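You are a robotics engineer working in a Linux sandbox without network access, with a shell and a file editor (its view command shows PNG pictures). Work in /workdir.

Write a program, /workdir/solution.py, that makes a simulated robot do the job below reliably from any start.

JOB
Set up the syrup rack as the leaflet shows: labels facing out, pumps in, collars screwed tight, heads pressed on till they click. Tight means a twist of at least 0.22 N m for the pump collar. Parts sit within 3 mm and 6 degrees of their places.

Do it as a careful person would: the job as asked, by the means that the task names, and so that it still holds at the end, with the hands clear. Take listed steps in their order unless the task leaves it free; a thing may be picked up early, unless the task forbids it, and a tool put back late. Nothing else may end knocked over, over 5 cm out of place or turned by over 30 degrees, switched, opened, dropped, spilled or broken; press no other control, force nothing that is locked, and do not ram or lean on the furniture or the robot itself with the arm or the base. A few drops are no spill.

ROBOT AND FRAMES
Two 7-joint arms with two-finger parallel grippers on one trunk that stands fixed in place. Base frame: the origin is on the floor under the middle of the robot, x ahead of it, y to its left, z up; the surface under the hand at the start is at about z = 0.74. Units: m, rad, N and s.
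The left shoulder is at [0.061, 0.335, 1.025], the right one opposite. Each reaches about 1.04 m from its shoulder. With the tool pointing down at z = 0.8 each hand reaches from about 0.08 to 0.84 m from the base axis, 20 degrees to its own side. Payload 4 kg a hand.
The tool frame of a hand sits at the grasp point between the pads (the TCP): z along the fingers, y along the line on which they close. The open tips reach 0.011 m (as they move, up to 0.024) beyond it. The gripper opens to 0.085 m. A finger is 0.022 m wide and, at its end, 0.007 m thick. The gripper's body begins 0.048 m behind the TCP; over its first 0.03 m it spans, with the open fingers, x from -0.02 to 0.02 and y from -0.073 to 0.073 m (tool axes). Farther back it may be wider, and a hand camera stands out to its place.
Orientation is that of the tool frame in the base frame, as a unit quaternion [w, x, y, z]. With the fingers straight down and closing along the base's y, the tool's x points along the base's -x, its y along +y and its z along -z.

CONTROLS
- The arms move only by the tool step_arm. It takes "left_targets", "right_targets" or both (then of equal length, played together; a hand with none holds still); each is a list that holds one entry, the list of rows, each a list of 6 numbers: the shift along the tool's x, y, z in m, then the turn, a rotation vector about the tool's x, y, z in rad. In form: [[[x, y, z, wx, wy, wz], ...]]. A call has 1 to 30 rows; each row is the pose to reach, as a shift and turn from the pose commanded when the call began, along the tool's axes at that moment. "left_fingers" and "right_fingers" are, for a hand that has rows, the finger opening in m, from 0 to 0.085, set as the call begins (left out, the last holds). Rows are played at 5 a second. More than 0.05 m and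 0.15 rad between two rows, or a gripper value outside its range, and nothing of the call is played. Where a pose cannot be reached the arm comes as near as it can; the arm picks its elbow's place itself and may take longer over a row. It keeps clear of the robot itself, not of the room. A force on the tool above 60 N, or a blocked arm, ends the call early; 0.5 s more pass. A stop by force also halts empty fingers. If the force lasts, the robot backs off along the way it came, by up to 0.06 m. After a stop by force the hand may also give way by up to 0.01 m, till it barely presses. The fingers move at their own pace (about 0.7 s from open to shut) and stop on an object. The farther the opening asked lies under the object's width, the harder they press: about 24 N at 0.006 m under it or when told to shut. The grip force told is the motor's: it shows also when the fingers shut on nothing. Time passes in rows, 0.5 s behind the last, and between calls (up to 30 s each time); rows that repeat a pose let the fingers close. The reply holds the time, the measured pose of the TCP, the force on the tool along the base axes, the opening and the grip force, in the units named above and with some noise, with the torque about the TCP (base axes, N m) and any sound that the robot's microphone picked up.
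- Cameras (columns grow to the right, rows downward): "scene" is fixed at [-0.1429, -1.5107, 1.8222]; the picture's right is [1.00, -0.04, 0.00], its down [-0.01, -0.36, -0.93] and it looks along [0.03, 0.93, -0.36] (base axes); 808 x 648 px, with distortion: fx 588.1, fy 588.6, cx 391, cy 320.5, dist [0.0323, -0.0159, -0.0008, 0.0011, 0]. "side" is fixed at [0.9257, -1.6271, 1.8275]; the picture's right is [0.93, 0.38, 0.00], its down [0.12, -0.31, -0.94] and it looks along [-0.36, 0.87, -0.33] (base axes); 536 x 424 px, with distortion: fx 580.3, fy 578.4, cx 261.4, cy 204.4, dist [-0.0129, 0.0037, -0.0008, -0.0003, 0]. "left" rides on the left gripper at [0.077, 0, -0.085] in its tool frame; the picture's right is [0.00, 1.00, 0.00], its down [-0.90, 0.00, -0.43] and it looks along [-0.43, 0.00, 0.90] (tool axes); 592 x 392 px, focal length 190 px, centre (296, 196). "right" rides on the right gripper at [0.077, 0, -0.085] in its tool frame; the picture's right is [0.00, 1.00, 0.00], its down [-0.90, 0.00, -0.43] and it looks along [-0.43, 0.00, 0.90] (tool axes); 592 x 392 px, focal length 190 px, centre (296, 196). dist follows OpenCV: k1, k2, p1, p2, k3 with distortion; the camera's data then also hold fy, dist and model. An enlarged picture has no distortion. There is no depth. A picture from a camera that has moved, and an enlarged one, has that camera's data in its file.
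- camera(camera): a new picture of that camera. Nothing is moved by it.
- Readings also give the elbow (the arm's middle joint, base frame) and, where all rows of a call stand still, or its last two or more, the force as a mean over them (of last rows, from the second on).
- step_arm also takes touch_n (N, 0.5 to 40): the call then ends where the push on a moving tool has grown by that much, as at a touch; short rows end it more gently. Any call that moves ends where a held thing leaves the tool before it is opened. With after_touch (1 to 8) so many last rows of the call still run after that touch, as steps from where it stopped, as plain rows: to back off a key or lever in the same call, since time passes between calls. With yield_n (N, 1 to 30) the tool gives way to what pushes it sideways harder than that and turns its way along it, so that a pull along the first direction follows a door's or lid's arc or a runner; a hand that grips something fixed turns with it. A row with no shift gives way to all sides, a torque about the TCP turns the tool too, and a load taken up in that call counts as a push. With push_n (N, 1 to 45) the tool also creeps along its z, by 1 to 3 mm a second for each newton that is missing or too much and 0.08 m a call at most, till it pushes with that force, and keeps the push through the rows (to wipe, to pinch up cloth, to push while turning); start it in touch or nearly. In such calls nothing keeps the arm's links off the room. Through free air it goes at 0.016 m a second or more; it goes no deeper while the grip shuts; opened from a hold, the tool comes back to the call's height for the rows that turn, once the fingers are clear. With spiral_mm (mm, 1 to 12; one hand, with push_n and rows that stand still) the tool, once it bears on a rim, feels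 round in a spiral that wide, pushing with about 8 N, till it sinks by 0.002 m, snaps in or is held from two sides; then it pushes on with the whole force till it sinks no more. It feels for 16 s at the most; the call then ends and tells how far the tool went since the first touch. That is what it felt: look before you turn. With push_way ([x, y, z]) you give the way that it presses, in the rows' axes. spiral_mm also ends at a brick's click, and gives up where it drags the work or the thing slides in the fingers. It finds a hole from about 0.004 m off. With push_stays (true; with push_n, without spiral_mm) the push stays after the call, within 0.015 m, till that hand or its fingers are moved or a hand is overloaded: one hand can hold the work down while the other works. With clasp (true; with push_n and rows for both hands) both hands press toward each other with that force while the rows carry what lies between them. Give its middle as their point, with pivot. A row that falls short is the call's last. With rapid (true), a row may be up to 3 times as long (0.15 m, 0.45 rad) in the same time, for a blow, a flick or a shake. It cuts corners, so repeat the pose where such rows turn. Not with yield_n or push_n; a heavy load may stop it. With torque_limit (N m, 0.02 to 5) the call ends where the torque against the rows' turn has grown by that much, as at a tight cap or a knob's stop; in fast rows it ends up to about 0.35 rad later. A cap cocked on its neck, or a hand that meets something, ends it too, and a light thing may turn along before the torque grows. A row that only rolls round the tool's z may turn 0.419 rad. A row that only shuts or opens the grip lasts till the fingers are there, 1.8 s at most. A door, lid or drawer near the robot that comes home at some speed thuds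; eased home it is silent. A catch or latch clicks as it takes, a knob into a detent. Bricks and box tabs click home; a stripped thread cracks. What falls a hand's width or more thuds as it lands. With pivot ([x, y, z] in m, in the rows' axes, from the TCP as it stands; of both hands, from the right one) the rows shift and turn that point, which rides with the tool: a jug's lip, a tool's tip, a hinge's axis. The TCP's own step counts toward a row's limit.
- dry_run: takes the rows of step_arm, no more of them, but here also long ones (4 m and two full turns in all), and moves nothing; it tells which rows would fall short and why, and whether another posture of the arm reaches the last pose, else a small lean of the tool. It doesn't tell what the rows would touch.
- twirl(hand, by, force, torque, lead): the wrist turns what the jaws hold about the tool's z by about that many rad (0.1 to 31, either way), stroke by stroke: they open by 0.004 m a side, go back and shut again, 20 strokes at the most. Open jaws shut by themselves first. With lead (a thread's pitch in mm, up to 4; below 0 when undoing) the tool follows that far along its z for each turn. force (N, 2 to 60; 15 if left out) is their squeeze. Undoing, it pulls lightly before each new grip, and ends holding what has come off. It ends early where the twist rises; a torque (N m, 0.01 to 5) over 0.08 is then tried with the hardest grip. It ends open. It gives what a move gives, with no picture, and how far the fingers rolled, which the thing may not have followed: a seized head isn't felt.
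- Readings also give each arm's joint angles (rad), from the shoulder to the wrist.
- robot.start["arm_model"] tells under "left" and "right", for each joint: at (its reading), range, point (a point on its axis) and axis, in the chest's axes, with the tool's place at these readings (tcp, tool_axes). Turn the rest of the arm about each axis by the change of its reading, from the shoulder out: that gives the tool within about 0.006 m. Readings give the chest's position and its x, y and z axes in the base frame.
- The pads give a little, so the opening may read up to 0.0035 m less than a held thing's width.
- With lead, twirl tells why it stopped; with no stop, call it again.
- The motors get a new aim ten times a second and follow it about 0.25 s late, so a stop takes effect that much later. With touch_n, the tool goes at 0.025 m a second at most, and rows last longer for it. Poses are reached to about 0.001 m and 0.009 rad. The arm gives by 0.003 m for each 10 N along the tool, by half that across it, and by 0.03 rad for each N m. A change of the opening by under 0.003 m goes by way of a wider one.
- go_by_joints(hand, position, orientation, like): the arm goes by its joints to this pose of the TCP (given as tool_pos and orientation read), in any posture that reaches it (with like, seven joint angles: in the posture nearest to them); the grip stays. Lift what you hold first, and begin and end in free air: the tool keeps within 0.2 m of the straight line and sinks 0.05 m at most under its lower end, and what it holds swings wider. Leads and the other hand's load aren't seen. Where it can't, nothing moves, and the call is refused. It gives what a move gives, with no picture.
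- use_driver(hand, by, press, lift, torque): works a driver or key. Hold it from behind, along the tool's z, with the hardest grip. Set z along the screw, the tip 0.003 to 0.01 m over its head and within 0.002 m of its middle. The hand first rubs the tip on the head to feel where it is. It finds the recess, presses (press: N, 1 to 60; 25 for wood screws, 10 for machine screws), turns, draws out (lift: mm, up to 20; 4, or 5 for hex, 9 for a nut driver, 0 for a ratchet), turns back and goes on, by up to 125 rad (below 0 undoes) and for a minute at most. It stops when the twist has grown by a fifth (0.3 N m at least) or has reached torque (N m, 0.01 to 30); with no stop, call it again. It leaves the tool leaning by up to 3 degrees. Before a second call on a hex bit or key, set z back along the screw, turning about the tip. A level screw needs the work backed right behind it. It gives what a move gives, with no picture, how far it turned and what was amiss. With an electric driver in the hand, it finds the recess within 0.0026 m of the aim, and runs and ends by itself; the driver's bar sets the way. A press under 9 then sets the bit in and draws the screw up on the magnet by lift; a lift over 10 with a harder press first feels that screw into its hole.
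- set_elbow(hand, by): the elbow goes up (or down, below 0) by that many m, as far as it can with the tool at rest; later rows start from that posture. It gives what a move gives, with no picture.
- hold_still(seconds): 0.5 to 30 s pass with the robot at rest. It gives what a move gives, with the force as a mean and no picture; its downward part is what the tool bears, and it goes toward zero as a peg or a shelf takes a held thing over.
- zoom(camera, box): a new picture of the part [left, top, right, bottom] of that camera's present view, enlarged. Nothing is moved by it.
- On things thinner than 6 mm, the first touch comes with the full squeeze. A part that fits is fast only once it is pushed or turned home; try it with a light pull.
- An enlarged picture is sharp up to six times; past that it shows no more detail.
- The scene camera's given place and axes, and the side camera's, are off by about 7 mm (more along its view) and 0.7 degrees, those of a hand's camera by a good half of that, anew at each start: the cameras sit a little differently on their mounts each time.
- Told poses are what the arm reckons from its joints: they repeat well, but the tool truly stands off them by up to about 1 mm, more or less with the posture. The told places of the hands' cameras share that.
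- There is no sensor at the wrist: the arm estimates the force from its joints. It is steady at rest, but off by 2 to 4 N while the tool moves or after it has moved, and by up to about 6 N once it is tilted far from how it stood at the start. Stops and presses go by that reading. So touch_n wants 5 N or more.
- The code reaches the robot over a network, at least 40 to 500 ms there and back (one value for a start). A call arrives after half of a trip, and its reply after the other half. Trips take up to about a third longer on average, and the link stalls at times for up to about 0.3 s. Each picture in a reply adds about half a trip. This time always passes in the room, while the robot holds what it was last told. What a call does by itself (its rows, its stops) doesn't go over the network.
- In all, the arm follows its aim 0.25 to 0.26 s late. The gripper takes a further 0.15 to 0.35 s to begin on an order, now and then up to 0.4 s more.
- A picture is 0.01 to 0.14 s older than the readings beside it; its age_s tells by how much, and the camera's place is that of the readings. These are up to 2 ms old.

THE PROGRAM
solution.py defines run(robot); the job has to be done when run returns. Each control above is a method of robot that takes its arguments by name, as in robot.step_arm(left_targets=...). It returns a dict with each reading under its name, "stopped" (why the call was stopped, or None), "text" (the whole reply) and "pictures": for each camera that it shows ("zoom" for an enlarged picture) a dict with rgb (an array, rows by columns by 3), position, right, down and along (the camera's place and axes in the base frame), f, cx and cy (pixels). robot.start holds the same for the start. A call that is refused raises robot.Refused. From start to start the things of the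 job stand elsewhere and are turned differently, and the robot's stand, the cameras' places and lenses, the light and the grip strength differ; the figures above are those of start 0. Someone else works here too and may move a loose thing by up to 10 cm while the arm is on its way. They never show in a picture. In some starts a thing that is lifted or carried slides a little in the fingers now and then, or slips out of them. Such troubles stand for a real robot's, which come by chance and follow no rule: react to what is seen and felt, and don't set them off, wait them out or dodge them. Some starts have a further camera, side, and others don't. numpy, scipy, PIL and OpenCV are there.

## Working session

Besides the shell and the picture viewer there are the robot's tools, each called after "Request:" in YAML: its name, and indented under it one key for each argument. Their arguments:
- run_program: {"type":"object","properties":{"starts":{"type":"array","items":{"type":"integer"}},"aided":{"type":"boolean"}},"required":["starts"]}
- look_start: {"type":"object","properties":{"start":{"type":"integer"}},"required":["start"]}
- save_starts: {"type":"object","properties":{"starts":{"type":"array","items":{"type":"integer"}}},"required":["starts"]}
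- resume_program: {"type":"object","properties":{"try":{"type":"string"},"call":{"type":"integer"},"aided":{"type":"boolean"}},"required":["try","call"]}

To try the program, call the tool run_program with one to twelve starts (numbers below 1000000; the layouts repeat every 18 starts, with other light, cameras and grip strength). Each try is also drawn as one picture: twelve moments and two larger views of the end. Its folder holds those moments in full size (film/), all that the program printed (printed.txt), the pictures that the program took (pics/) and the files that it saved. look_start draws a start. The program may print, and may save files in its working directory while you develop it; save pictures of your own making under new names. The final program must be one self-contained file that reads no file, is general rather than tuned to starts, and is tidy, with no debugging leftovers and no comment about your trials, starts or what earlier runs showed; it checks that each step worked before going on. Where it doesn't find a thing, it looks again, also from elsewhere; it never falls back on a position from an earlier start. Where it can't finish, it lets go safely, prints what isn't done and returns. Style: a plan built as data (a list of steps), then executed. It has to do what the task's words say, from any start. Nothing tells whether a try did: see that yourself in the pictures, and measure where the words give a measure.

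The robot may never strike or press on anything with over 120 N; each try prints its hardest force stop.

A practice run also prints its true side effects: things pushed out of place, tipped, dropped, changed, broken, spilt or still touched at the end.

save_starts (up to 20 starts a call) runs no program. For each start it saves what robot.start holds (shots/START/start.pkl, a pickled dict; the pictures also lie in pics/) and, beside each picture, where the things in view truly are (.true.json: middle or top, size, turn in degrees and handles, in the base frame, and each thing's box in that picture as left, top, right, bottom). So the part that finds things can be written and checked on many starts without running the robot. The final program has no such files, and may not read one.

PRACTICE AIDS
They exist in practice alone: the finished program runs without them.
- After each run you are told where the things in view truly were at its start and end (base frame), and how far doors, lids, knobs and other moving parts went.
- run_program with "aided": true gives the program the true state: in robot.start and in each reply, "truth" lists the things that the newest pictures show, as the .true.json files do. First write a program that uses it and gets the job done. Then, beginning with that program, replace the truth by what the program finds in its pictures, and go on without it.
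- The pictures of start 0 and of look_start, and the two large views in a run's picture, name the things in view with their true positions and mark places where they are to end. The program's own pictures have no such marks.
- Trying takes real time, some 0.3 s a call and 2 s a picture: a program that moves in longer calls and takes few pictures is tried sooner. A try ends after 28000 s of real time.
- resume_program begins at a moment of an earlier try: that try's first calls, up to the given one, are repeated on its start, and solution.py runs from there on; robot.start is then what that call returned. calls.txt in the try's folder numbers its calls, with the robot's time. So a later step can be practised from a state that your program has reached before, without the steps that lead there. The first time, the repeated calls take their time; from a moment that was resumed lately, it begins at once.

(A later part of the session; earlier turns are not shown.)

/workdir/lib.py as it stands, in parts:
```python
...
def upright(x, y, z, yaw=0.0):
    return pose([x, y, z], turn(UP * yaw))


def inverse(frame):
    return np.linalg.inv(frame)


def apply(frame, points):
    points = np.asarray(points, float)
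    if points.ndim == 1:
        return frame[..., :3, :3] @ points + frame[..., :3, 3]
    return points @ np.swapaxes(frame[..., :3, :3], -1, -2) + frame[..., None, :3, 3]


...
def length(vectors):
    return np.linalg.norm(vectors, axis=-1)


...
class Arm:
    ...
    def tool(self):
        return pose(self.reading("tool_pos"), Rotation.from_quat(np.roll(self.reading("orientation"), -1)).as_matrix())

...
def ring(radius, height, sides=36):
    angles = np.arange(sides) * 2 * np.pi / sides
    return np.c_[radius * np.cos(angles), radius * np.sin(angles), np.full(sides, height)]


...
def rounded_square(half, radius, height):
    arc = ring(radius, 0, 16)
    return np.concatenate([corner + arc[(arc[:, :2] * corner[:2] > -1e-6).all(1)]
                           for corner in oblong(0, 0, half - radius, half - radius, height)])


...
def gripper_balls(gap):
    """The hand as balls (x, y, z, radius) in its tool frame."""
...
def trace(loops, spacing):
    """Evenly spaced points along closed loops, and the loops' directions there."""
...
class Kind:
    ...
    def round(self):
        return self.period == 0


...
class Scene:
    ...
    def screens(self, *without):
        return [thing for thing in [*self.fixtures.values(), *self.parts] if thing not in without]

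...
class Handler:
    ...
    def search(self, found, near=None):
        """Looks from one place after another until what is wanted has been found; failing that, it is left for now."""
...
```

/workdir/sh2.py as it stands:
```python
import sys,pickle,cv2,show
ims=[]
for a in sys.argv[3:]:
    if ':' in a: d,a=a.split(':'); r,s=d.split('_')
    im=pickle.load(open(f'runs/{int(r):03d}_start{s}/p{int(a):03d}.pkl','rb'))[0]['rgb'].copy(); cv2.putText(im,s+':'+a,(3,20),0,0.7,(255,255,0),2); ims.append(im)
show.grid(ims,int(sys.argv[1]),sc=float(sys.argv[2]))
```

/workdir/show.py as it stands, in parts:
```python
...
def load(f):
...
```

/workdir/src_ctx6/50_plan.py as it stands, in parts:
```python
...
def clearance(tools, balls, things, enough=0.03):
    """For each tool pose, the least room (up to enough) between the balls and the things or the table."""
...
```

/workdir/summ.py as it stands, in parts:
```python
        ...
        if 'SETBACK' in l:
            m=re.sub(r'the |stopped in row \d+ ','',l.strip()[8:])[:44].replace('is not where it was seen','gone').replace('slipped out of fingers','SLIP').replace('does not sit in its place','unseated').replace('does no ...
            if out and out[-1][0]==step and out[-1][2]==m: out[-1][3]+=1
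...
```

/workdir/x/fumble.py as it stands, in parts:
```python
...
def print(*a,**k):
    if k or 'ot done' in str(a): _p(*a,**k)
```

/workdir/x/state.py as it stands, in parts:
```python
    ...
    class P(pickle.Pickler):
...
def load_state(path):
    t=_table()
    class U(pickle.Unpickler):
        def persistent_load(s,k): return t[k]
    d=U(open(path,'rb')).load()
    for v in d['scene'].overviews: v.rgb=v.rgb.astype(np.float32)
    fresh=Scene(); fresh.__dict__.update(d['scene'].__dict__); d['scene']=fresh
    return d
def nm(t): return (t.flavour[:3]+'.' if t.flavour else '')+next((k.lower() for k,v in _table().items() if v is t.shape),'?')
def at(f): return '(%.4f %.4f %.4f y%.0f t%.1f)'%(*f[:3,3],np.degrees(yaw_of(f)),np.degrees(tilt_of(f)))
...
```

```bash
cd /workdir; grep -n -E "LEG|SETBACK|STEP|ADD|EXAMINE" runs/021_start63/log.txt | sed -E 's/([0-9]\.[0-9]{3})[0-9]/\1/g; s/ 0.740 / /g; s/ t0.0//g; s/  +/ /g' | grep -v -E "stem|tag|bottle" | cut -c1-130
```

```text
56: LEG collar r cost 24.5 lean 6 take 23 put 23 sway 34 DRAG(0.781 -0.253 y-0)(0.764 -0.211 y-0)
329: STEP 8 collar of the caramel syrup call 240
330: LEG collar l cost 4.0 lean 32 take -10 put -10 
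395: STEP 9 collar of the banana syrup call 299
396: LEG collar l cost 5.5 lean 38 take -70 put -60 
464: STEP 10 collar of the cherry syrup call 361
465: LEG collar r cost 5.8 lean 32 take 100 put 40 
478: SETBACK the collar slipped straight down
479: LEG collar r cost 6.0 lean 38 take 120 put 40 
549: STEP 11 collar of the mint syrup call 435
551: LEG collar r cost 18.4 lean 8 take -71 put -1 sway -5 STAGE(0.765 -0.209 y-0)(0.620 0.110 y70)
559: SETBACK the collar is blocked
564: EXAMINE collar None [ 0.766 -0.219 0.755]
569: ADD collar(0.768 -0.216 y4)
570: LEG collar r cost 19.9 lean 16 take -69 put 7 sway -9 STAGE(0.768 -0.216 y4)(0.620 0.210 y80)
578: SETBACK the collar is blocked
583: EXAMINE collar None [ 0.766 -0.219 0.755]
588: ADD collar(0.768 -0.216 y125)
589: LEG collar r cost 24.2 lean 16 take -68 put 97 sway -9 STAGE(0.768 -0.216 y125)(0.480 0.230 y-70)
597: SETBACK the collar is blocked
602: EXAMINE collar None [ 0.766 -0.219 0.755]
607: ADD collar(0.768 -0.216 y164)
608: LEG collar r cost 28.4 lean 16 take -69 put 87 sway -9 STAGE(0.768 -0.216 y164)(0.480 0.230 y-40)
616: SETBACK the collar is blocked
621: EXAMINE collar None [ 0.766 -0.219 0.755]
626: ADD collar(0.768 -0.216 y-17)
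627: LEG collar r cost 35.4 lean 12 take -69 put 9 sway -5 STAGE(0.768 -0.216 y-17)(0.620 0.150 y60)
635: SETBACK the collar is blocked
640: EXAMINE collar None [ 0.766 -0.219 0.755]
645: ADD collar(0.768 -0.216 y140)
646: LEG collar r cost 43.9 lean 12 take -71 put 99 sway -5 STAGE(0.768 -0.216 y140)(0.480 0.230 y-50)
656: SETBACK the collar is blocked
661: EXAMINE collar None [ 0.767 -0.219 0.755]
666: ADD collar(0.769 -0.216 y-15)
667: LEG collar r cost 46.9 lean 13 take -92 put -92 sway -10 DRAG(0.769 -0.216 y-15)(0.699 -0.216 y-15)
679: LEG collar r cost 14.4 lean -20 take 81 put 47 sway 9 STAGE(0.700 -0.215 y-15)(0.620 -0.170 y-50)
683: SETBACK the collar is not where it was seen
686: EXAMINE collar None [ 0.763 -0.221 0.755]
691: ADD collar(0.766 -0.218 y45)
692: LEG collar r cost 45.8 lean 13 take -92 put -92 sway -10 DRAG(0.766 -0.218 y45)(0.791 -0.218 y45)
704: LEG collar r cost 44.5 lean 19 take -77 put -77 sway -20 DRAG(0.791 -0.218 y45)(0.749 -0.201 y45)
708: SETBACK the collar is not where it was seen
713: EXAMINE collar None [ 0.764 -0.221 0.755]
718: ADD collar(0.766 -0.218 y-155)
719: LEG collar r cost 48.7 lean 13 take -92 put -92 sway -10 DRAG(0.766 -0.218 y-155)(0.791 -0.218 y-155)
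729: LEG collar r cost 45.2 lean 19 take -77 put -77 sway -20 DRAG(0.791 -0.218 y-155)(0.750 -0.201 y-155)
733: SETBACK the collar is not where it was seen
738: EXAMINE collar None [ 0.764 -0.221 0.755]
743: ADD collar(0.766 -0.218 y-54)
744: LEG collar r cost 53.5 lean 26 take -70 put -70 sway -20 DRAG(0.766 -0.218 y-54)(0.791 -0.218 y-54)
747: SETBACK no free way for the right hand
748: LEG collar r cost 53.7 lean 13 take -92 put -92 sway -10 DRAG(0.766 -0.218 y-54)(0.791 -0.218 y-54)
758: LEG collar r cost 46.8 lean 13 take -92 put -92 sway -10 DRAG(0.791 -0.218 y-54)(0.721 -0.218 y-54)
762: SETBACK the collar is not where it was seen
765: EXAMINE collar None [ 0.764 -0.221 0.755]
770: ADD collar(0.765 -0.218 y4)
771: LEG collar r cost 60.5 lean 26 take -70 put -70 sway -20 DRAG(0.765 -0.218 y4)(0.790 -0.218 y4)
774: SETBACK no free way for the right hand
775: STEP 11 collar of the mint syrup call 598
776: LEG collar r cost 60.7 lean 13 take -92 put -92 sway -10 DRAG(0.765 -0.218 y4)(0.790 -0.218 y4)
786: LEG collar r cost 47.2 lean 13 take -92 put -92 sway -10 DRAG(0.791 -0.217 y4)(0.766 -0.217 y4)
790: SETBACK the collar is not where it was seen
793: EXAMINE collar None [ 0.763 -0.221 0.755]
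798: ADD collar(0.765 -0.217 y63)
799: LEG collar r cost 71.1 lean 26 take -70 put -70 sway -20 DRAG(0.765 -0.217 y63)(0.695 -0.217 y63)
802: SETBACK no free way for the right hand
803: LEG collar r cost 71.9 lean 13 take -92 put -92 sway -10 DRAG(0.765 -0.217 y63)(0.695 -0.217 y63)
813: LEG collar r cost 15.8 lean -20 take 90 put 37 sway 9 STAGE(0.696 -0.217 y63)(0.620 -0.170 y10)
817: SETBACK the collar is not where it was seen
820: EXAMINE collar None [ 0.754 -0.222 0.755]
825: ADD collar(0.755 -0.219 y-57)
826: LEG collar r cost 52.6 lean 19 take -74 put -74 sway -10 DRAG(0.755 -0.219 y-57)(0.730 -0.219 y-57)
838: LEG collar r cost 16.9 lean -16 take 101 put 107 sway 9 STAGE(0.733 -0.217 y-57)(0.620 0.090 y-50)
846: SETBACK the collar is blocked
851: EXAMINE collar None [ 0.733 -0.223 0.755]
856: ADD collar(0.734 -0.220 y-78)
857: LEG collar r cost 18.6 lean -16 take 99 put 127 sway 9 STAGE(0.734 -0.220 y-78)(0.480 0.230 y-50)
865: SETBACK the collar is blocked
870: EXAMINE collar None [ 0.732 -0.223 0.755]
875: ADD collar(0.734 -0.220 y79)
876: LEG collar r cost 21.8 lean -16 take 96 put 47 sway 9 STAGE(0.734 -0.220 y79)(0.540 -0.190 y30)
884: SETBACK the collar is blocked
889: EXAMINE collar None [ 0.732 -0.223 0.755]
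894: ADD collar(0.734 -0.220 y22)
895: LEG collar r cost 25.9 lean -16 take 99 put 37 sway 9 STAGE(0.734 -0.220 y22)(0.620 -0.170 y-40)
903: SETBACK the collar is blocked
908: EXAMINE collar None [ 0.732 -0.223 0.755]
913: ADD collar(0.734 -0.220 y-158)
914: LEG collar l cost 27.2 lean 26 take -80 put -80 sway -20 DRAG(0.734 -0.220 y-158)(0.669 -0.193 y-158)
926: LEG collar r cost 12.3 lean 22 take -118 put 10 
931: SETBACK the collar is not where it was seen
934: EXAMINE collar None [ 0.728 -0.222 0.755]
939: ADD collar(0.729 -0.219 y-82)
941: LEG collar l cost 25.9 lean 33 take -120 put -120 sway -34 DRAG(0.729 -0.219 y-82)(0.664 -0.193 y-82)
955: LEG collar r cost 13.5 lean 22 take -112 put -20 
1029: STEP 12 head of the caramel syrup call 796
1030: LEG head l cost 1.7 lean 30 take -67 put 30 
1056: STEP 13 head of the banana syrup call 816
1058: LEG head l cost 1.6 lean 30 take -86 put 20 
1083: STEP 14 head of the cherry syrup call 836
1084: LEG head r cost 1.9 lean 30 take 100 put -0 
1097: SETBACK the head slipped out of the fingers
1100: EXAMINE head None [ 0.635 -0.038 0.755]
1105: ADD head(0.644 -0.045 0.753 y-101 t78.5)
1109: LEG head l cost 10.6 lean -42 take -49 put 60 sway -23 STAGE(0.644 -0.045 0.753 y-101 t78.5)(0.560 0.290 y10)
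1129: LEG head r cost 1.2 lean 30 take 30 put 20 
1154: STEP 15 head of the mint syrup call 890
1157: LEG head r cost 16.6 lean 40 take 61 put 61 sway -10 DRAG(0.663 -0.056 y80)(0.631 -0.024 y80)
1167: LEG head r cost 1.2 lean 30 take 80 put -0 
1171: SETBACK the head is not where it was seen
1174: EXAMINE head None [ 0.632 -0.057 0.755]
1179: ADD head(0.647 -0.055 0.751 y48 t73.9)
1182: LEG head l cost 10.0 lean -42 take -6 put -10 sway 23 STAGE(0.647 -0.055 0.751 y48 t73.9)(0.500 0.250 y40)
1202: LEG head r cost 1.0 lean 30 take 50 put 10 
```

```bash
cd /workdir; f(){ sed -n "$1p" runs/021_start63/log.txt | sed -E 's/ q\[.*\]//; s/t=([0-9]+)[^ ]* step/t\1/; s/ T\[[^]]*\]//; s/stopped in row//; s/\((right|left) hand\)://' | cut -c1-150; echo; }; f 56,68; f 551,559; f 570,578; f 667,679; f 838,846; f 1157,1167; grep SCENE runs/021_start63/log.txt | tr ')' '\n' | grep -E "rack|head|stand|collar"; python3 sh2.py 3 0.7 21_63:$(sed -n '551,559p' runs/021_start63/log.txt | awk '/zoom|camera/{printf "%s ",$1}') $(sed -n '838,846p' runs/021_start63/log.txt | awk '/zoom/{printf "%s ",$1}') $(sed -n '56,66p;1157,1163p' runs/021_start63/log.txt | awk '/zoom|camera/{printf "%s ",$1}' | cut -d' ' -f1-3)
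```

```text
    LEG collar r cost 24.5 lean 6 take 23 put 23 sway 34 DRAG(0.7818 -0.2533 0.7400 y-0 t0.0)(0.7646 -0.2117 0.7400 y-0 t0.0)
40 t52 L=8 | [0.3594,0.5698,1.0993] F[0.8,1.0,0.3] g0.0851/0.1
41 t56 R=17 Rfingers=0.0485 | [0.7828,-0.2415,0.8379] F[-0.5,1.1,-0.6] g0.0485/0.1
42 zoom right 3.4
    remeasure True collar 0.99 [0.6, 1.8, 0.0, -0.0, 0.0, -0.0]
43 camera right 1.0
44 t58 R=2 Rfingers=0.0 | [0.7846,-0.2415,0.8119] F[-1.3,0.5,-1.0] g0.0/33.1
45 t61 touch_n=6 R=6 | [0.7854,-0.2411,0.7799] F[-2.0,-1.1,1.2] g0.0/32.8  6  TOUCH
46 t64 touch_n=20 R=11 | [0.7677,-0.1995,0.7806] F[-2.7,2.4,9.2] g0.0/33.3
47 t65 R=1 | [0.7677,-0.1993,0.7805] F[-0.8,0.1,4.2] g0.0/33.2
48 t66 R=3 | [0.7681,-0.1994,0.8336] F[-1.7,1.4,-1.7] g0.0/32.7
    STEP 0 bottle of the caramel syrup call 48
49 t71 R=17 | [0.3594,-0.5709,1.0993] F[0.6,2.1,-1.4] g0.0/32.5

    LEG collar r cost 18.4 lean 8 take -71 put -1 sway -5 STAGE(0.7651 -0.2099 0.7400 y-0 t0.0)(0.6200 0.1100 0.7400 y70 t0.0)
437 t772 R=16 Rfingers=0.0485 | [0.7618,-0.2086,0.8238] F[1.5,1.3,-2.7] g0.0485/0.0
438 zoom right 3.3
    remeasure True collar 0.91 [3.6, -6.0, 0.0, 0.0, -0.0, 0.0]
439 camera right 1.0
440 t774 R=2 | [0.7668,-0.2156,0.8006] F[1.3,1.3,-1.4] g0.0485/0.1
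441 t776 touch_n=12 R=5 | [0.7676,-0.2142,0.7748] F[-1.5,0.0,7.2] g0.0485/0.0
442 t777 touch_n=12 R=1 | [0.7683,-0.2133,0.7741] F[-4.7,-0.7,12.0] g0.0485/0.1
    SETBACK the collar is blocked

    LEG collar r cost 19.9 lean 16 take -69 put 7 sway -9 STAGE(0.7685 -0.2166 0.7400 y4 t0.0)(0.6200 0.2100 0.7400 y80 t0.0)
451 t800 R=13 Rfingers=0.0485 | [0.7648,-0.214,0.8249] F[0.6,0.3,-1.2] g0.0485/0.1
452 zoom right 3.4
    remeasure True collar 0.93 [-0.0, 0.6, 0.0, 0.0, -0.0, -0.0]
453 camera right 1.0
454 t802 R=2 | [0.7652,-0.2143,0.8025] F[1.6,0.8,-0.1] g0.0485/0.0
455 t804 touch_n=12 R=5 | [0.7659,-0.2124,0.7832] F[1.0,1.0,-0.1] g0.0485/0.1  5  TOUCH
456 t806 touch_n=12 R=2 | [0.7666,-0.2137,0.7827] F[2.8,-0.7,0.0] g0.0485/0.1  2  TOUCH
    SETBACK the collar is blocked

    LEG collar r cost 46.9 lean 13 take -92 put -92 sway -10 DRAG(0.7694 -0.2161 0.7400 y-15 t0.0)(0.6994 -0.2161 0.7400 y-15 t0.0)
523 t942 R=16 Rfingers=0.0485 | [0.7691,-0.2177,0.8359] F[0.2,1.9,-1.4] g0.0485/0.0
524 zoom right 3.6
    remeasure True collar 0.94 [0.6, 0.8, -0.0, -0.0, -0.0, -0.0]
525 camera right 1.0
526 t945 R=2 Rfingers=0.0 | [0.7696,-0.2186,0.8137] F[-0.1,0.3,-1.1] g0.0/30.3
527 t947 touch_n=6 R=6 | [0.7699,-0.2185,0.7852] F[-0.3,-1.8,-2.0] g0.0/29.8  6  TOUCH
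528 t952 touch_n=20 R=17 | [0.6999,-0.2185,0.7841] F[0.7,0.6,-0.3] g0.0/30.5
529 t952 R=1 | [0.6999,-0.2183,0.7839] F[0.6,0.5,-0.7] g0.0/29.7
530 t954 R=3 | [0.6994,-0.2177,0.8397] F[1.4,2.4,-1.2] g0.0/29.9
531 t957 R=6 | [0.6997,-0.2164,1.0801] F[0.9,1.5,-2.3] g0.0/30.3
532 t=964.1/2086/85 go_b hand=right position=[0.36, -0.57, 1.1] orientation=[0.037, 0.958, -0.2446, 0.1448] like=[0.0, 0.0, 0.0, 1.8, 0.0, 0.9, 0.0] |
    LEG collar r cost 14.4 lean -20 take 81 put 47 sway 9 STAGE(0.7000 -0.2153 0.7400 y-15 t0.0)(0.6200 -0.1700 0.7400 y-50 t0.0)

    LEG collar r cost 16.9 lean -16 take 101 put 107 sway 9 STAGE(0.7333 -0.2179 0.7400 y-57 t0.0)(0.6200 0.0900 0.7400 y-50 t0.0)
643 t1241 R=21 Rfingers=0.0485 | [0.7298,-0.2146,0.8254] F[1.6,0.9,-1.2] g0.0492/0.0
644 zoom right 3.1
    remeasure True collar 0.96 [1.5, -2.5, -0.0, -0.0, -0.0, 0.0]
645 camera right 1.0
646 t1243 R=2 | [0.7318,-0.2181,0.8022] F[-0.5,-0.3,-1.0] g0.0492/0.0
647 t1245 touch_n=12 R=5 | [0.7334,-0.2181,0.7798] F[-4.1,0.1,7.8] g0.0492/0.0
648 t1246 touch_n=12 R=2 | [0.7347,-0.2182,0.7799] F[-7.7,-1.5,18.8] g0.0492/0.2
    SETBACK the collar is blocked

    LEG head r cost 16.6 lean 40 take 61 put 61 sway -10 DRAG(0.6635 -0.0566 0.7400 y80 t0.0)(0.6317 -0.0248 0.7400 y80 t0.0)
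893 t1760 R=15 Rfingers=0.041 | [0.6588,-0.0641,0.8419] F[0.6,0.5,0.1] g0.0413/0.1
894 zoom right 3.6
    remeasure True head 0.94 [0.6, 0.3, -0.0, -0.0, -0.0, -0.2]
895 camera right 1.0
896 t1763 R=2 Rfingers=0.0 | [0.662,-0.0626,0.8193] F[0.0,-0.7,-0.7] g0.0/23.9
897 t1765 touch_n=6 R=6 | [0.6626,-0.0632,0.7895] F[0.5,-0.2,-0.4] g0.0/23.7  6  TOUCH
898 t1768 touch_n=20 R=11 | [0.6294,-0.0313,0.7887] F[1.4,-2.3,-0.6] g0.0/23.9
899 t1769 R=1 | [0.6298,-0.0316,0.7888] F[1.3,-2.1,-0.8] g0.0/23.5
900 t1771 R=3 | [0.6297,-0.0307,0.8438] F[0.6,-0.4,-1.1] g0.0/23.6
    LEG head r cost 1.2 lean 30 take 80 put -0 

 rack(0.7579 0.0014 0.7400 y-0 t0.0
 stand(0.6940 -0.2939 0.7400 y-0 t0.0
[ 0. -1. -3.  0.] collar(0.6037 0.1819 0.7400 y0 t0.0
 collar(0.8129 0.3133 0.7400 y-0 t0.0
 head(0.6635 -0.0566 0.7400 y80 t0.0
 head(0.6233 -0.0015 0.7400 y-106 t0.0
[ 1. -2.  0.  0.] collar(0.7818 -0.2533 0.7400 y-0 t0.0
 head(0.5797 -0.2769 0.7400 y-97 t0.0
 head(0.5971 -0.0739 0.7400 y100 t0.0
 collar(0.4317 -0.0229 0.7400 y0 t0.0
```

View /workdir/v/a.png

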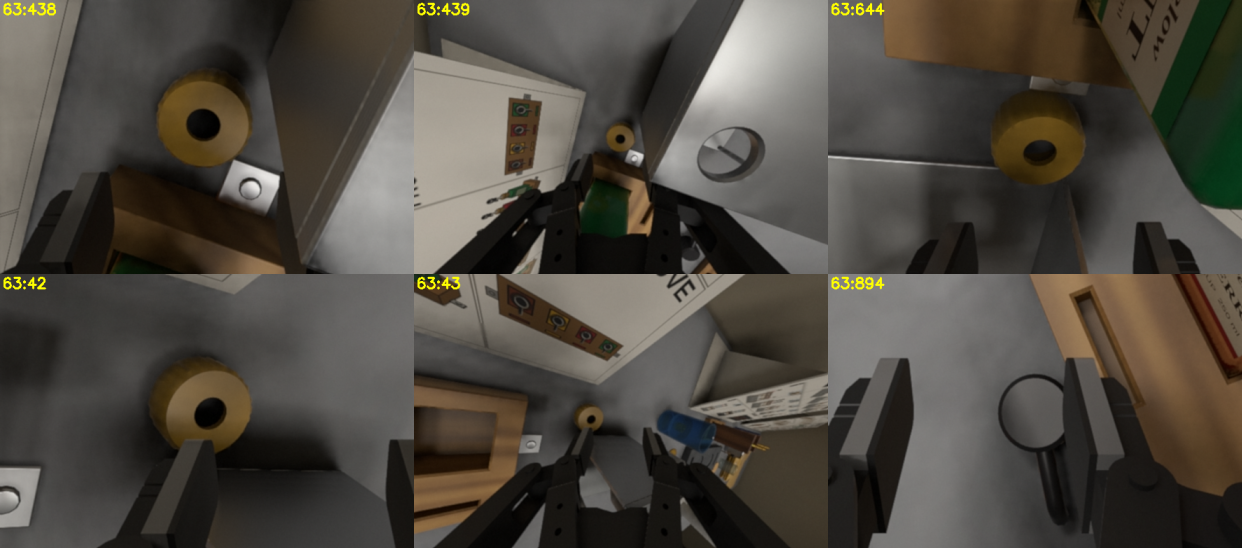

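```bash
cd /workdir; cat src/55_legs.py
```

```text
# ---------------------------------------------------------------------------- choosing grasps

HEADINGS = np.radians(np.arange(-180, 180, 10))
FALLEN_LEANS = {LYING: (50, 42, 58, 66, 34, 78, 90, 110), UPSIDE_DOWN: (135, 125, 145)}


def opening(kind):
    return kind.width + 0.011


def grasp(kind, heading, lean, sway=0.0, overreach=np.inf):
    """Tool poses in a part's frame that hold it between the ends of the pads, clear of what it rests on."""
    corner = PAD * (abs(np.sin(lean)) + abs(np.cos(lean)))
    lowest = kind.grip_floor + corner * np.cos(sway) + (opening(kind) / 2 + 0.007) * abs(np.sin(sway))
    highest = kind.shape.corners[:, 2].max() - 0.002 - corner
    height = np.where(np.cos(lean) < -0.5, highest, np.maximum(kind.grip_height, lowest))
    back = np.clip(corner - overreach, 0, None) * np.sign(lean)
    middle = np.stack(np.broadcast_arrays(-back * np.cos(heading), -back * np.sin(heading), height), -1)
    return pose(middle, leaning(heading, lean, sway)) @ pose(UP * (PAD - finger_tip(kind.width)))


@cache
def grasps(kind, posture=STANDING, cramped=False):
    """The ways to hold a kind of part, a row of headings for each style, and what each costs."""
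    if posture != STANDING:
        styles = [(sign * lean, 0, reach) for reach in sorted({kind.overreach, min(kind.overreach, 0.0055)})[::-1]
                  for sign in (1, -1) for lean in FALLEN_LEANS[posture]]
    elif cramped:
        styles = [(lean, sway, kind.overreach + PAD) for lean in (30, *range(-24, 62, 4))
                  for sway in np.unique(kind.sway * np.array([-1, -0.6, 0, 0.6, 1]))]
    else:
        styles = [(lean, 0, kind.overreach + PAD) for lean in kind.leans]
    lean, sway, reach = np.array(styles).T[..., None]
    holds = grasp(kind, HEADINGS, np.radians(lean), np.radians(sway), reach)
    cost = ((abs(lean) - lean[0]) / 14) ** 2 + (sway / 14) ** 2 + 3.0 * (reach < kind.overreach) + 0 * HEADINGS
    if kind.shape is TAG or kind is BOTTLE_BY_BODY:
        cost[:, abs(np.sin(HEADINGS)) > 0.01] = np.inf
    if kind.shape is HEAD:
        spout = Thing(Shape(HEAD.solids[2:]), upright(0, 0, 2 * TABLE_Z))
        room = clearance(spout.frame @ holds, gripper_balls(kind.width), [spout], 0.008)
        cost += np.where(room > 0.0015, 1.5 * (1 - room / 0.008) ** 2, np.inf)
    return holds, cost * (0.3 if cramped else 1)


def access(arm, tools, gap, things, rise):
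    """Cost of the hand standing at the tool poses and rising from there; infinite where it cannot."""
    cost = np.maximum(strain(arm, tools), strain(arm, shifted(tools, UP * max(rise, HOVER))))
    usable = np.isfinite(cost)
    if usable.any():
        balls = gripper_balls(gap)
        room = np.min([clearance(shifted(tools[usable], UP * up), balls, things, 0.014) for up in (0, HOVER)], 0)
        cost[usable] += np.where(room > 0.001, 6 * (1 - room / 0.014) ** 2, np.inf)
    return cost


def holding_costs(arm, kind, frames, holds, cost, things):
    """Adds to the holds' cost that of getting at a part at the frames."""
    tools = frames @ holds
    cost = np.broadcast_to(cost, tools.shape[:-2]).copy()
    usable = np.isfinite(cost)
    cost[usable] += access(arm, tools[usable], opening(kind), things, kind.lift)
    return cost


def sweep(costs):
    """First and last index of the widest easy run of headings, for the strokes that turn a collar."""
    easy = costs < costs.min() + 1.8
    runs = [(first, last) for first in np.flatnonzero(easy) for last in range(first, min(first + 14, len(costs)))
            if easy[first:last + 1].all()]
    return max(runs, key=lambda run: run[1] - run[0] - 0.3 * costs[run[0]:run[1] + 1].max(), default=(0, 0))


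def seating_costs(arm, kind, seat, holds, things):
    """Cost of putting a part on its seat with each hold; the camera has to look down on the seat."""
    cost = access(arm, seat @ holds, opening(kind), things, kind.depth + ABOVE_SEAT)
    cost[lean_of(holds) < -0.01] = np.inf
    if kind.shape is COLLAR:
        for row in cost:
            first, last = sweep(row)
            row[:first] = row[last + 1:] = np.inf
            row += 40 / (last - first) if last > first + 2 else np.inf
    return cost


@dataclass
class Leg:
    """One move of a part by one hand: to its seat, or to where it can be taken anew."""
    cost: float
    arm: Arm
    part: Thing
    hold: np.ndarray
    target: np.ndarray
    act: str
    last_hold: np.ndarray = None


def best_leg(legs, things, tried):
    """The cheapest of the legs once the joints and earlier approaches are taken into account; None if none can be gone."""
    for arm in {leg.arm for leg in legs}:
        own, ways = [leg for leg in legs if leg.arm is arm], []
        for leg in own:
            take, put = leg.part.frame @ leg.hold, leg.target @ (leg.hold if leg.last_hold is None else leg.last_hold)
            height = max(take[2, 3], put[2, 3]) + max(leg.part.kind.lift, 0.06)
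            over_take, over_put = (within_reach(arm, shifted(end, UP * (height - end[2, 3]))) for end in (take, put))
            ways.append([arm.aim, over_take, take, over_take, over_put, put])
            leg.cost += sum(length((take - tool)[:3, 3]) < 0.015 and abs(take - tool).max() < 0.3 for tool in tried) ** 2
        for leg, cost in zip(own, rehearse(arm, ways, things)):
            leg.cost += cost
    return min((leg for leg in legs if np.isfinite(leg.cost)), key=lambda leg: leg.cost, default=None)


def cheapest(costs, count=16):
    """Indices of a spread of the lowest finite costs."""
    order = np.argsort(costs, axis=None)[:np.isfinite(costs).sum()]
    picks = order[np.unique(np.geomspace(1, min(len(order), 150), count).round().astype(int)) - 1] if len(order) else order
    return list(zip(*np.unravel_index(picks, costs.shape)))


def direct_legs(arms, part, seat, things):
    """Ways to bring a part to its seat in one carry."""
    kind, turns = part.kind, HEADINGS[None] - HEADINGS[:, None]
    holds, base = grasps(kind, part.posture)
    turning = np.where(kind.round | (turns == 0) | (kind.shape is TAG) & (abs(np.sin(turns)) < 0.01), 0.3 * abs(turns), np.inf)
    for arm in arms:
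        costs = (holding_costs(arm, kind, part.frame, holds, base, things)[:, :, None]
                 + seating_costs(arm, kind, seat, holds, things)[:, None] + turning)
        for style, take, put in cheapest(costs):
            yield Leg(costs[style, take, put], arm, part, holds[style, take], seat @ upright(0, 0, 0, turns[take, put]), "seat")


def staging_legs(arms, part, seat, spots, things, cramped=False):
    """Ways to stand a part on one of the spots, turned so that it can go on to its seat."""
    kind, frames = part.kind, pose(spots)[:, None, None]

    def at_every_turn(arm, holds):
        costs = holding_costs(arm, kind, frames, holds, 0.0, things)
        return np.stack([np.roll(costs, -k, -1) for k in range(len(HEADINGS))], 1)

    holds, base = grasps(kind)
    onward = np.min([(at_every_turn(arm, holds) + base + seating_costs(arm, kind, seat, holds, things)).min((2, 3))
                     for arm in arms], 0).clip(0, np.inf if part.posture == STANDING else 40)
    holds, base = grasps(kind, part.posture, cramped)
    for arm in arms:
        taking = holding_costs(arm, kind, part.frame, holds, np.where(holds[..., 2, 2] < -0.3, base, np.inf), things)
        styles = np.argsort(taking.min(1))[:9]
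        costs = at_every_turn(arm, holds[styles]) + taking[styles] + onward[:, :, None, None]
        for style, take in cheapest(costs.min((0, 1), initial=np.inf)):
            spot, k = cheapest(costs[:, :, style, take])[0]
            target = upright(*spots[spot], k * 2 * np.pi / len(HEADINGS))
            yield Leg(5 + 4 * cramped + costs[spot, k, style, take], arm, part, holds[styles[style], take], target, "stage")


def turning_legs(arms, part, seat, spots, things):
    """Ways to lay a fallen part on one of the spots, turned so that it can be righted from there."""
    kind, shape = part.kind, part.shape
    righting, ease = grasps(kind, LYING)
    ease = np.where(righting[..., 2, 2] < -0.3, ease, np.inf)
    if shape is STEM:
        ease = ease + np.min([seating_costs(arm, kind, seat, righting, things) for arm in arms], (0, 2))[:, None]
    places = pose(spots[:6, None], turn(HEADINGS[::3, None] * UP)).reshape(-1, 4, 4)
    carried, act = (replace(part, kind=BOTTLE_BY_BODY), "haul") if shape is BOTTLE else (part, "stage")
    holds, base = grasps(carried.kind, part.posture)
    for arm in arms:
        taking = holding_costs(arm, carried.kind, part.frame, holds, 0.2 * base, things)
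        for index in cheapest(taking, 5):
            hold = holds[index]
            down = -part.frame[2, :3] if part.posture == LYING else unit(hold[:3, 2] * [1, 1, 0])
            targets = places @ resting(shape, [np.sign(down[0]), 0, 0] if shape is BOTTLE else down)
            targets = targets[clearance(shifted(targets, UP * 0.012), part_balls(shape), things) > 0.002]
            level = np.isfinite(ease) & (abs(righting[..., :3, 1] @ down) < 0.4) & (righting[..., :3, 2] @ down > 0)
            onward = np.min([holding_costs(other, kind, targets[:, None], righting[level], ease[level], things)
                             for other in arms], (0, 2), initial=30)
            costs = holding_costs(arm, carried.kind, targets, hold, taking[index] + onward, things)
            for place in cheapest(costs, 4):
                yield Leg(10 + costs[place], arm, carried, hold, targets[place], act)


def raising_legs(arms, bottle, things):
    """Ways to raise a lying bottle by its neck, about the edge of its foot; the neck may swivel in the fingers."""
    kind, along = bottle.kind, unit(bottle.frame[:3, 2] * [1, 1, 0])
    foot = bottle.position - (along + UP * np.sin(tilt_of(bottle.frame))) * BOTTLE_HALF
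    targets = pose(foot + along * np.arange(0, 0.13, 0.03)[:, None], turn(UP * np.arctan2(along[1], along[0])))
    targets = targets[clearance(shifted(targets, UP * 0.02), part_balls(BOTTLE), things) > 0.002][:1]
    holds, base = grasps(kind, LYING)
    base = np.where(abs(holds[..., :3, 1] @ bottle.frame[2, :3]) < 0.09, 0.2 * base, np.inf)
    leans = np.radians(np.arange(-50, 61, 10))
    for arm, target in product(arms, targets):
        taking = holding_costs(arm, kind, bottle.frame, holds, base, things)
        for index in cheapest(taking, 8):
            lean = lean_of(holds[index])
            lasts = grasp(kind, 0.0 if lean > 0 else np.pi, leans)
            costs = holding_costs(arm, kind, target, lasts, taking[index] + 2 * (leans - lean) ** 2, things)
            for last in cheapest(costs, 3):
                yield Leg(costs[last], arm, bottle, holds[index], target, "raise_up", lasts[last])


def dragging_legs(arms, part, things):
    """Ways to draw a part out of a tight spot with the shut fingertips on top of it."""
    kind, balls = part.kind, gripper_balls(0.0)
    shifts = np.concatenate([ring(distance, 0, 16) for distance in (0.025, 0.045, 0.07)])
    ways = shifts[:, None] * np.linspace(0, 1, 5)[:, None]
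    room = clearance(shifted(part.frame, ways), np.c_[part.shape.filling[:80], np.full(80, 0.001)], things, 0.003)
    ways = ways[(room >= room[:, :1] - 1e-4).all(1)]
    ends = shifted(part.frame, ways[:, -1])
    onward = np.min([holding_costs(arm, kind, ends[:, None, None], *grasps(kind, part.posture), things)
                     for arm in arms], (0, 2, 3), initial=20)
    onward += 8 - 100 * clearance(pose(part.grip + ways[:, -1]), np.array([[0, 0, 0.08, 0.001]]), things, 0.08)
    angles = np.meshgrid(HEADINGS, np.arange(0.1, 1.1, 0.12), [-0.6, -0.35, -0.18, 0.18, 0.35, 0.6])
    tools = pose(np.zeros(3), leaning(*(grid.ravel() for grid in angles)))
    tips = apply(tools, balls[:, :3]) - UP * balls[:, 3:]
    tools = shifted(tools, part.crest - tips[np.arange(len(tips)), tips[..., 2].argmin(1)])
    for arm in arms:
        near = tools[np.argsort(access(arm, tools, 0.0, things, 0))[:30]]
        costs = access(arm, shifted(near[:, None, None], ways[:, ::2]), 0.0, things, 0).max(2) + onward
        for tool, way in cheapest(costs):
            yield Leg(15 + costs[tool, way], arm, part, inverse(part.frame) @ near[tool], ends[way], "drag")


def next_leg(arms, part, seat, scene, direct):
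    """The best next move of a part, from ever more roundabout ways; None if there is none."""
    things, fallen = scene.obstacles(part), part.posture != STANDING
    spots = cache(lambda: scene.bare_spots(part))
    ways = [(direct and (not fallen or part.shape in (STEM, TAG)), lambda: direct_legs(arms, part, seat, things)),
            (fallen and part.shape is BOTTLE, lambda: raising_legs(arms, part, things)),
            (part.shape not in ((STEM, BOTTLE) if fallen else (STEM,)),
             lambda: staging_legs(arms, part, seat, spots(), things)),
            (not fallen and part.shape is not STEM, lambda: staging_legs(arms, part, seat, spots(), things, True)),
            (fallen, lambda: turning_legs(arms, part, seat, spots(), things)),
            (fallen or part.shape in (COLLAR, HEAD), lambda: dragging_legs(arms, part, things))]
    best = None
    for legs in (legs for suits, legs in ways if suits):
        best = min(filter(None, [best, best_leg(list(legs()), things, scene.tried)]), key=lambda leg: leg.cost, default=None)
        if best and best.cost < (9 if best.act == "seat" else 30):
            break
    return best
```

```bash
cd /workdir; cat > t1.py <<'EOF'
from rx import *
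d='runs/021_start63'; L=open(d+'/log.txt').read().split('\n'); sc=load_state(d+'/s11.pkl')['scene']
sc.fixtures['leaflet']=load_state('st/09.pkl')['scene'].fixtures['leaflet']; print(at(sc.fixtures['stand'].frame),at(sc.fixtures['rack'].frame))
sc.fixtures['stand'].frame=upright(.695,-.295,.74)
for i,l in enumerate(L):
    if 'is blocked' in l:
        j=next(j for j in range(i,0,-1) if 'zoom' in L[j]); v=show.load(d+'/p%03d.pkl'%int(L[j].split()[0])); T=v.tool.copy(); T[:3,3]=eval(re.search(r'\| (\[.*?\])',L[i-1])[1])
        B=gripper_balls(.0485); r=[]
        for t in sc.screens():
            c=np.array([clearance(T,B[k:k+1],[t],.03) for k in range(len(B))]); k=c.argmin(); r.append((round(float(c[k])*1e3,1),nm(t),(B[k]*1e3).round().tolist(),apply(T,B[k,:3]).round(3).tolist()))
        print(re.search(r'F\[.*?\]',L[i-1])[0],*sorted(r)[:2])
EOF
python3 t1.py; cat src/50_plan.py | sed -n 1,75p
```

```text
(0.6940 -0.2939 0.7400 y-0 t0.0) (0.7575 -0.0000 0.7400 y-0 t0.0)
F[-4.7,-0.7,12.0] (-0.1, 'collar', [0.0, 28.0, 18.0, 4.0], [0.744, -0.224, 0.754]) (2.3, 'stand', [0.0, 0.0, -105.0, 40.0], [0.755, -0.203, 0.878])
F[2.8,-0.7,0.0] (0.8, 'collar', [-7.0, 28.0, 18.0, 4.0], [0.743, -0.222, 0.76]) (3.9, 'stand', [6.0, 49.0, -31.0, 8.0], [0.717, -0.233, 0.806])
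F[-7.0,-0.3,19.5] (-1.5, 'collar', [0.0, 28.0, 18.0, 4.0], [0.747, -0.225, 0.76]) (1.6, 'stem', [0.0, 0.0, -140.0, 48.0], [0.733, -0.183, 0.914])
F[0.4,0.4,-0.5] (2.2, 'collar', [-7.0, 28.0, 18.0, 4.0], [0.742, -0.222, 0.761]) (3.6, 'stand', [6.0, 49.0, -31.0, 8.0], [0.716, -0.233, 0.807])
F[-5.0,-2.6,17.6] (-0.3, 'collar', [0.0, 28.0, 18.0, 4.0], [0.746, -0.227, 0.758]) (3.8, 'stand', [6.0, 49.0, -31.0, 8.0], [0.721, -0.233, 0.804])
F[-5.6,0.3,16.7] (-2.8, 'collar', [0.0, 28.0, 18.0, 4.0], [0.748, -0.227, 0.758]) (4.0, 'stem', [0.0, 0.0, -140.0, 48.0], [0.75, -0.191, 0.914])
F[-7.7,-1.5,18.8] (3.8, 'collar', [7.0, 28.0, 18.0, 4.0], [0.764, -0.209, 0.766]) (4.6, 'stand', [-7.0, -28.0, 18.0, 4.0], [0.713, -0.236, 0.761])
F[-7.4,-1.5,17.9] (3.3, 'collar', [7.0, 28.0, 18.0, 4.0], [0.764, -0.21, 0.765]) (5.0, 'stand', [-7.0, -28.0, 18.0, 4.0], [0.711, -0.235, 0.76])
F[0.9,0.0,-0.1] (2.0, 'min.bottle', [82.0, 0.0, -96.0, 24.0], [0.707, -0.116, 0.849]) (3.1, 'collar', [7.0, 28.0, 18.0, 4.0], [0.764, -0.211, 0.765])
F[-2.3,-0.2,16.2] (3.4, 'collar', [7.0, 28.0, 18.0, 4.0], [0.764, -0.209, 0.765]) (5.7, 'stand', [-7.0, -28.0, 18.0, 4.0], [0.712, -0.235, 0.76])

# ---------------------------------------------------------------------------- planning

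REACH, TOO_NEAR, HOVER, ABOVE_SEAT = 0.718, 0.29, 0.055, 0.014


def clearance(tools, balls, things, enough=0.03):
    """For each tool pose, the least room (up to enough) between the balls and the things or the table."""
    tools = np.asarray(tools)
    centres = apply(tools.reshape(-1, 4, 4), balls[:, :3])
    radii = np.broadcast_to(balls[:, 3], centres.shape[:2])
    room = np.minimum(centres[..., 2] - TABLE_Z - radii, enough)
    room[(room > 0.0008) & (radii < 0.0071)] = enough       # the fingertips may come close to the table
    flat, radii, least = centres.reshape(-1, 3), radii.ravel(), room.reshape(-1)
    low = np.flatnonzero(flat[:, 2] - radii < TABLE_Z + 0.24)
    for thing in things:
        corners = apply(thing.frame, thing.shape.corners)
        near = low if corners[:, 2].max() < TABLE_Z + 0.21 else np.arange(len(flat))
        for axis in range(3):
            value, swell = flat[near, axis], radii[near] + enough
            near = near[(value > corners[:, axis].min() - swell) & (value < corners[:, axis].max() + swell)]
        if len(near):
            local = apply(inverse(thing.frame), flat[near])
            gaps = np.min([solid.distance(local) for solid in thing.shape.solids], 0) - radii[near]
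            least[near] = np.minimum(least[near], gaps)
    return room.min(1).reshape(tools.shape[:-2])


def part_balls(shape, frame=np.eye(4)):
    """A part as balls that fill its solids."""
    balls = []
    for solid in shape.solids:
        radius = max(solid.half.min(), 0.005)
        spans = [np.linspace(-1, 1, int(np.ceil(1.5 * (half - radius) / radius)) + 1) * (half - radius)
                 if half > 1.1 * radius else [0.0] for half in solid.half]
        grid = np.stack(np.meshgrid(*spans), -1).reshape(-1, 3)
        if solid.turned:
            grid[:, :2] *= np.minimum(1, max(solid.half[0] - radius, 0) / (length(grid[:, :2]) + 1e-9))[:, None]
        balls.append(np.c_[apply(frame, grid + solid.middle), np.full(len(grid), radius * (1 if solid.turned else 1.3))])
    return np.concatenate(balls)


def strain(arm, tools):
    """How awkward tool poses are for the arm with its elbow up; infinite where it cannot reach."""
    wrist = arm.wrist(tools)
    span = length(wrist)
    bend = np.arccos(np.clip((span ** 2 + FOREARM ** 2 - UPPER_ARM ** 2) / (2 * span * FOREARM), -1, 1))
    slope = (np.arcsin(wrist[..., 2] / span) - bend)[..., None]
    out = unit(wrist * [1, 1, 0])
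    forearm, under = out * np.cos(slope) + UP * np.sin(slope), out * np.sin(slope) - UP * np.cos(slope)
    fingers, camera = tools[..., :3, 2], tools[..., :3, 0]
    ahead, down = (fingers * forearm).sum(-1), (fingers * under).sum(-1)
    heading = unit((camera * (1 - fingers[..., 2:]) + fingers * camera[..., 2:]) * [1, 1, 0])
    twist = np.arccos(np.clip((heading * out).sum(-1), -1, 1))
    cost = (np.clip(span - 0.69, 0, None) / 0.03) ** 2 + 3 * np.clip(0.2 - down, 0, None) + 0.3 * twist ** 2
    possible = (span < REACH) & (span > TOO_NEAR) & (ahead > np.cos(1.88)) & (twist < 2.85)
    return np.where(possible & (wrist[..., 0] > 0.15) & (fingers[..., 2] < -0.3), cost, np.inf)


def posture_cost(joints):
    return 0.5 * joints[..., 2] ** 2 + 0.15 * joints[..., 4] ** 2 + np.clip(0.2 - joints[..., 5], 0, 0.5)


def within_reach(arm, tool):
    """The pose drawn in toward the shoulder as far as it must be."""
    wrist = arm.wrist(tool)
    level = np.sqrt(max(REACH ** 2 - wrist[2] ** 2, 0.01))
    return shifted(tool, -unit(wrist * [1, 1, 0]) * max(length(wrist[:2]) - level, 0))


def route(arm, start, goal, balls_at_start, balls, things):
    """Stops of the lowest way from start to goal that keeps clear of the things; None if there is none."""
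    ends = np.array([clearance(start, np.r_[balls_at_start, balls], things), clearance(goal, balls, things)])
    low = min(start[2, 3], goal[2, 3])
    for height in np.r_[low, np.arange(low + 0.03, TABLE_Z + 0.42, 0.03)] if ends[1] > -0.002 else []:
```

```bash
cd /workdir; cat > t1.py <<'EOF'
from rx import *
d='runs/021_start63'; L=open(d+'/log.txt').read().split('\n')
g=lambda l,k:np.array(eval(re.search(k+r'(\[.*?\])',l)[1]))
for i,l in enumerate(L):
    if 'is blocked' in l:
        j=next(j for j in range(i,0,-1) if 'zoom' in L[j]); v=show.load(d+'/p%03d.pkl'%int(L[j].split()[0])); T=v.tool.copy(); T[:3,3]=g(L[i-1],r'\| ')
        k=next(k for k in range(i-1,0,-1) if 'touch_n' not in L[k])
        F=g(L[i-1],' F')-g(L[k],' F'); M=g(L[i-1],' T')-g(L[k],' T')
        if length(F)<8: continue
        r=np.cross(F,M)/(F@F); P=T[:3,3]+r
        print(F,M,[ (p:=P+F*(z-P[2])/F[2]).round(3).tolist() for z in (.758,.868,.92)],'tool',(apply(inverse(T),P+F*(.868-P[2])/F[2])*1e3).round(), re.search(r'q\[.*?\]',L[i-1])[0])
EOF
python3 t1.py
```

```text
[-6.  -2.  13.4] [1.03 0.03 0.44] [[0.774, -0.135, 0.758], [0.724, -0.151, 0.868], [0.701, -0.159, 0.92]] tool [ -60.   12. -105.] q[0.3,1.2,0.3,0.8,-0.2,1.1,-1.4]
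[-7.1 -1.8 21.9] [1.65 0.29 0.6 ] [[0.762, -0.132, 0.758], [0.726, -0.141, 0.868], [0.709, -0.146, 0.92]] tool [ -52.   -4. -106.] q[0.4,1.1,0.4,1.0,-0.2,0.9,-1.3]
[-5.1 -5.1 19. ] [1.65 0.38 0.49] [[0.754, -0.122, 0.758], [0.725, -0.152, 0.868], [0.711, -0.166, 0.92]] tool [ -53.    9. -105.] q[0.4,1.1,0.4,0.8,-0.2,1.0,-1.3]
[-6.7 -0.3 18.2] [0.78 0.17 0.17] [[0.769, -0.173, 0.758], [0.729, -0.175, 0.868], [0.71, -0.176, 0.92]] tool [ -31.   18. -101.] q[0.4,1.1,0.4,0.8,-0.3,1.0,-1.3]
[-7.2 -1.2 19.8] [-0.37 -0.07 -0.11] [[0.746, -0.235, 0.758], [0.706, -0.242, 0.868], [0.687, -0.245, 0.92]] tool [-41. -19. -84.] q[0.3,1.1,-0.1,1.1,0.5,0.9,1.2]
[-6.5 -0.9 18.3] [-0.59 -0.12 -0.11] [[0.748, -0.248, 0.758], [0.709, -0.253, 0.868], [0.69, -0.256, 0.92]] tool [-53. -18. -81.] q[0.2,1.1,-0.2,1.1,0.5,1.0,1.1]
[-3.3 -1.  17.1] [-0.39  0.22 -0.14] [[0.726, -0.24, 0.758], [0.705, -0.247, 0.868], [0.695, -0.25, 0.92]] tool [-47. -21. -83.] q[0.2,1.1,-0.3,1.0,0.7,1.0,1.1]
```

```bash
cd /workdir; cat > t1.py <<'EOF'
from rx import *
d='runs/021_start63'; L=open(d+'/log.txt').read().split('\n'); sc=load_state(d+'/s11.pkl')['scene']
g=lambda l,k:np.array(eval(re.search(k+r'(\[.*?\])',l)[1]))
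E={'standedge':np.linspace([.638,-.244,.868],[.752,-.244,.868],40),'stemtop':ring(.006,.922)+[.758,-.135,0],'neck':ring(.014,.88)+[.758,-.135,0],'shoulder':trace([rounded_square(.0245,.0055,.846)+[.758,-.135,0]],.002)[0]}
for i,l in enumerate(L):
    if 'is blocked' in l:
        j=next(j for j in range(i,0,-1) if 'zoom' in L[j]); v=show.load(d+'/p%03d.pkl'%int(L[j].split()[0])); T=v.tool.copy(); T[:3,3]=g(L[i-1],r'\| '); o=[]
        for k,P in E.items():
            Q=apply(inverse(T),P)*1e3; q=Q[length(Q[:,:2]).argmin()]; o+=[k,q.round().astype(int).tolist(),int(length(q[:2]))]
        print(*o)
EOF
python3 t1.py; python3 - <<'EOF'
import cv2,glob
f=sorted(glob.glob('/workdir/runs/021_start63/film/*')); print(f[:3],len(f))
a=cv2.imread('/workdir/start0/pics/000_scene.png'); print(a.shape)
EOF
```

```text
standedge [36, 17, -92] 40 stemtop [-51, -27, -155] 57 neck [-49, -21, -112] 53 shoulder [-48, -9, -79] 48
standedge [44, 17, -80] 46 stemtop [-31, -40, -149] 51 neck [-37, -29, -108] 46 shoulder [-40, -11, -77] 41
standedge [46, 20, -82] 50 stemtop [-28, -39, -151] 47 neck [-33, -28, -110] 43 shoulder [-36, -9, -78] 37
standedge [43, 17, -79] 46 stemtop [-32, -40, -148] 51 neck [-37, -29, -107] 47 shoulder [-40, -11, -75] 41
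standedge [41, 19, -86] 44 stemtop [-41, -29, -155] 49 neck [-42, -22, -112] 47 shoulder [-42, -11, -79] 43
standedge [40, 20, -86] 45 stemtop [-42, -25, -155] 48 neck [-43, -19, -113] 47 shoulder [-44, -9, -79] 44
standedge [-45, -9, -81] 46 stemtop [33, 58, -150] 66 neck [38, 46, -109] 59 shoulder [37, 26, -76] 45
standedge [-46, -8, -81] 46 stemtop [34, 56, -151] 65 neck [40, 44, -110] 59 shoulder [38, 25, -77] 45
standedge [-47, -4, -81] 47 stemtop [35, 53, -152] 63 neck [40, 41, -111] 57 shoulder [38, 22, -77] 43
standedge [-46, -9, -81] 47 stemtop [33, 57, -150] 65 neck [38, 44, -110] 58 shoulder [37, 25, -77] 44
['/workdir/runs/021_start63/film/00_0s.png', '/workdir/runs/021_start63/film/01_56s.png', '/workdir/runs/021_start63/film/02_108s.png'] 12
(648, 808, 3)
```

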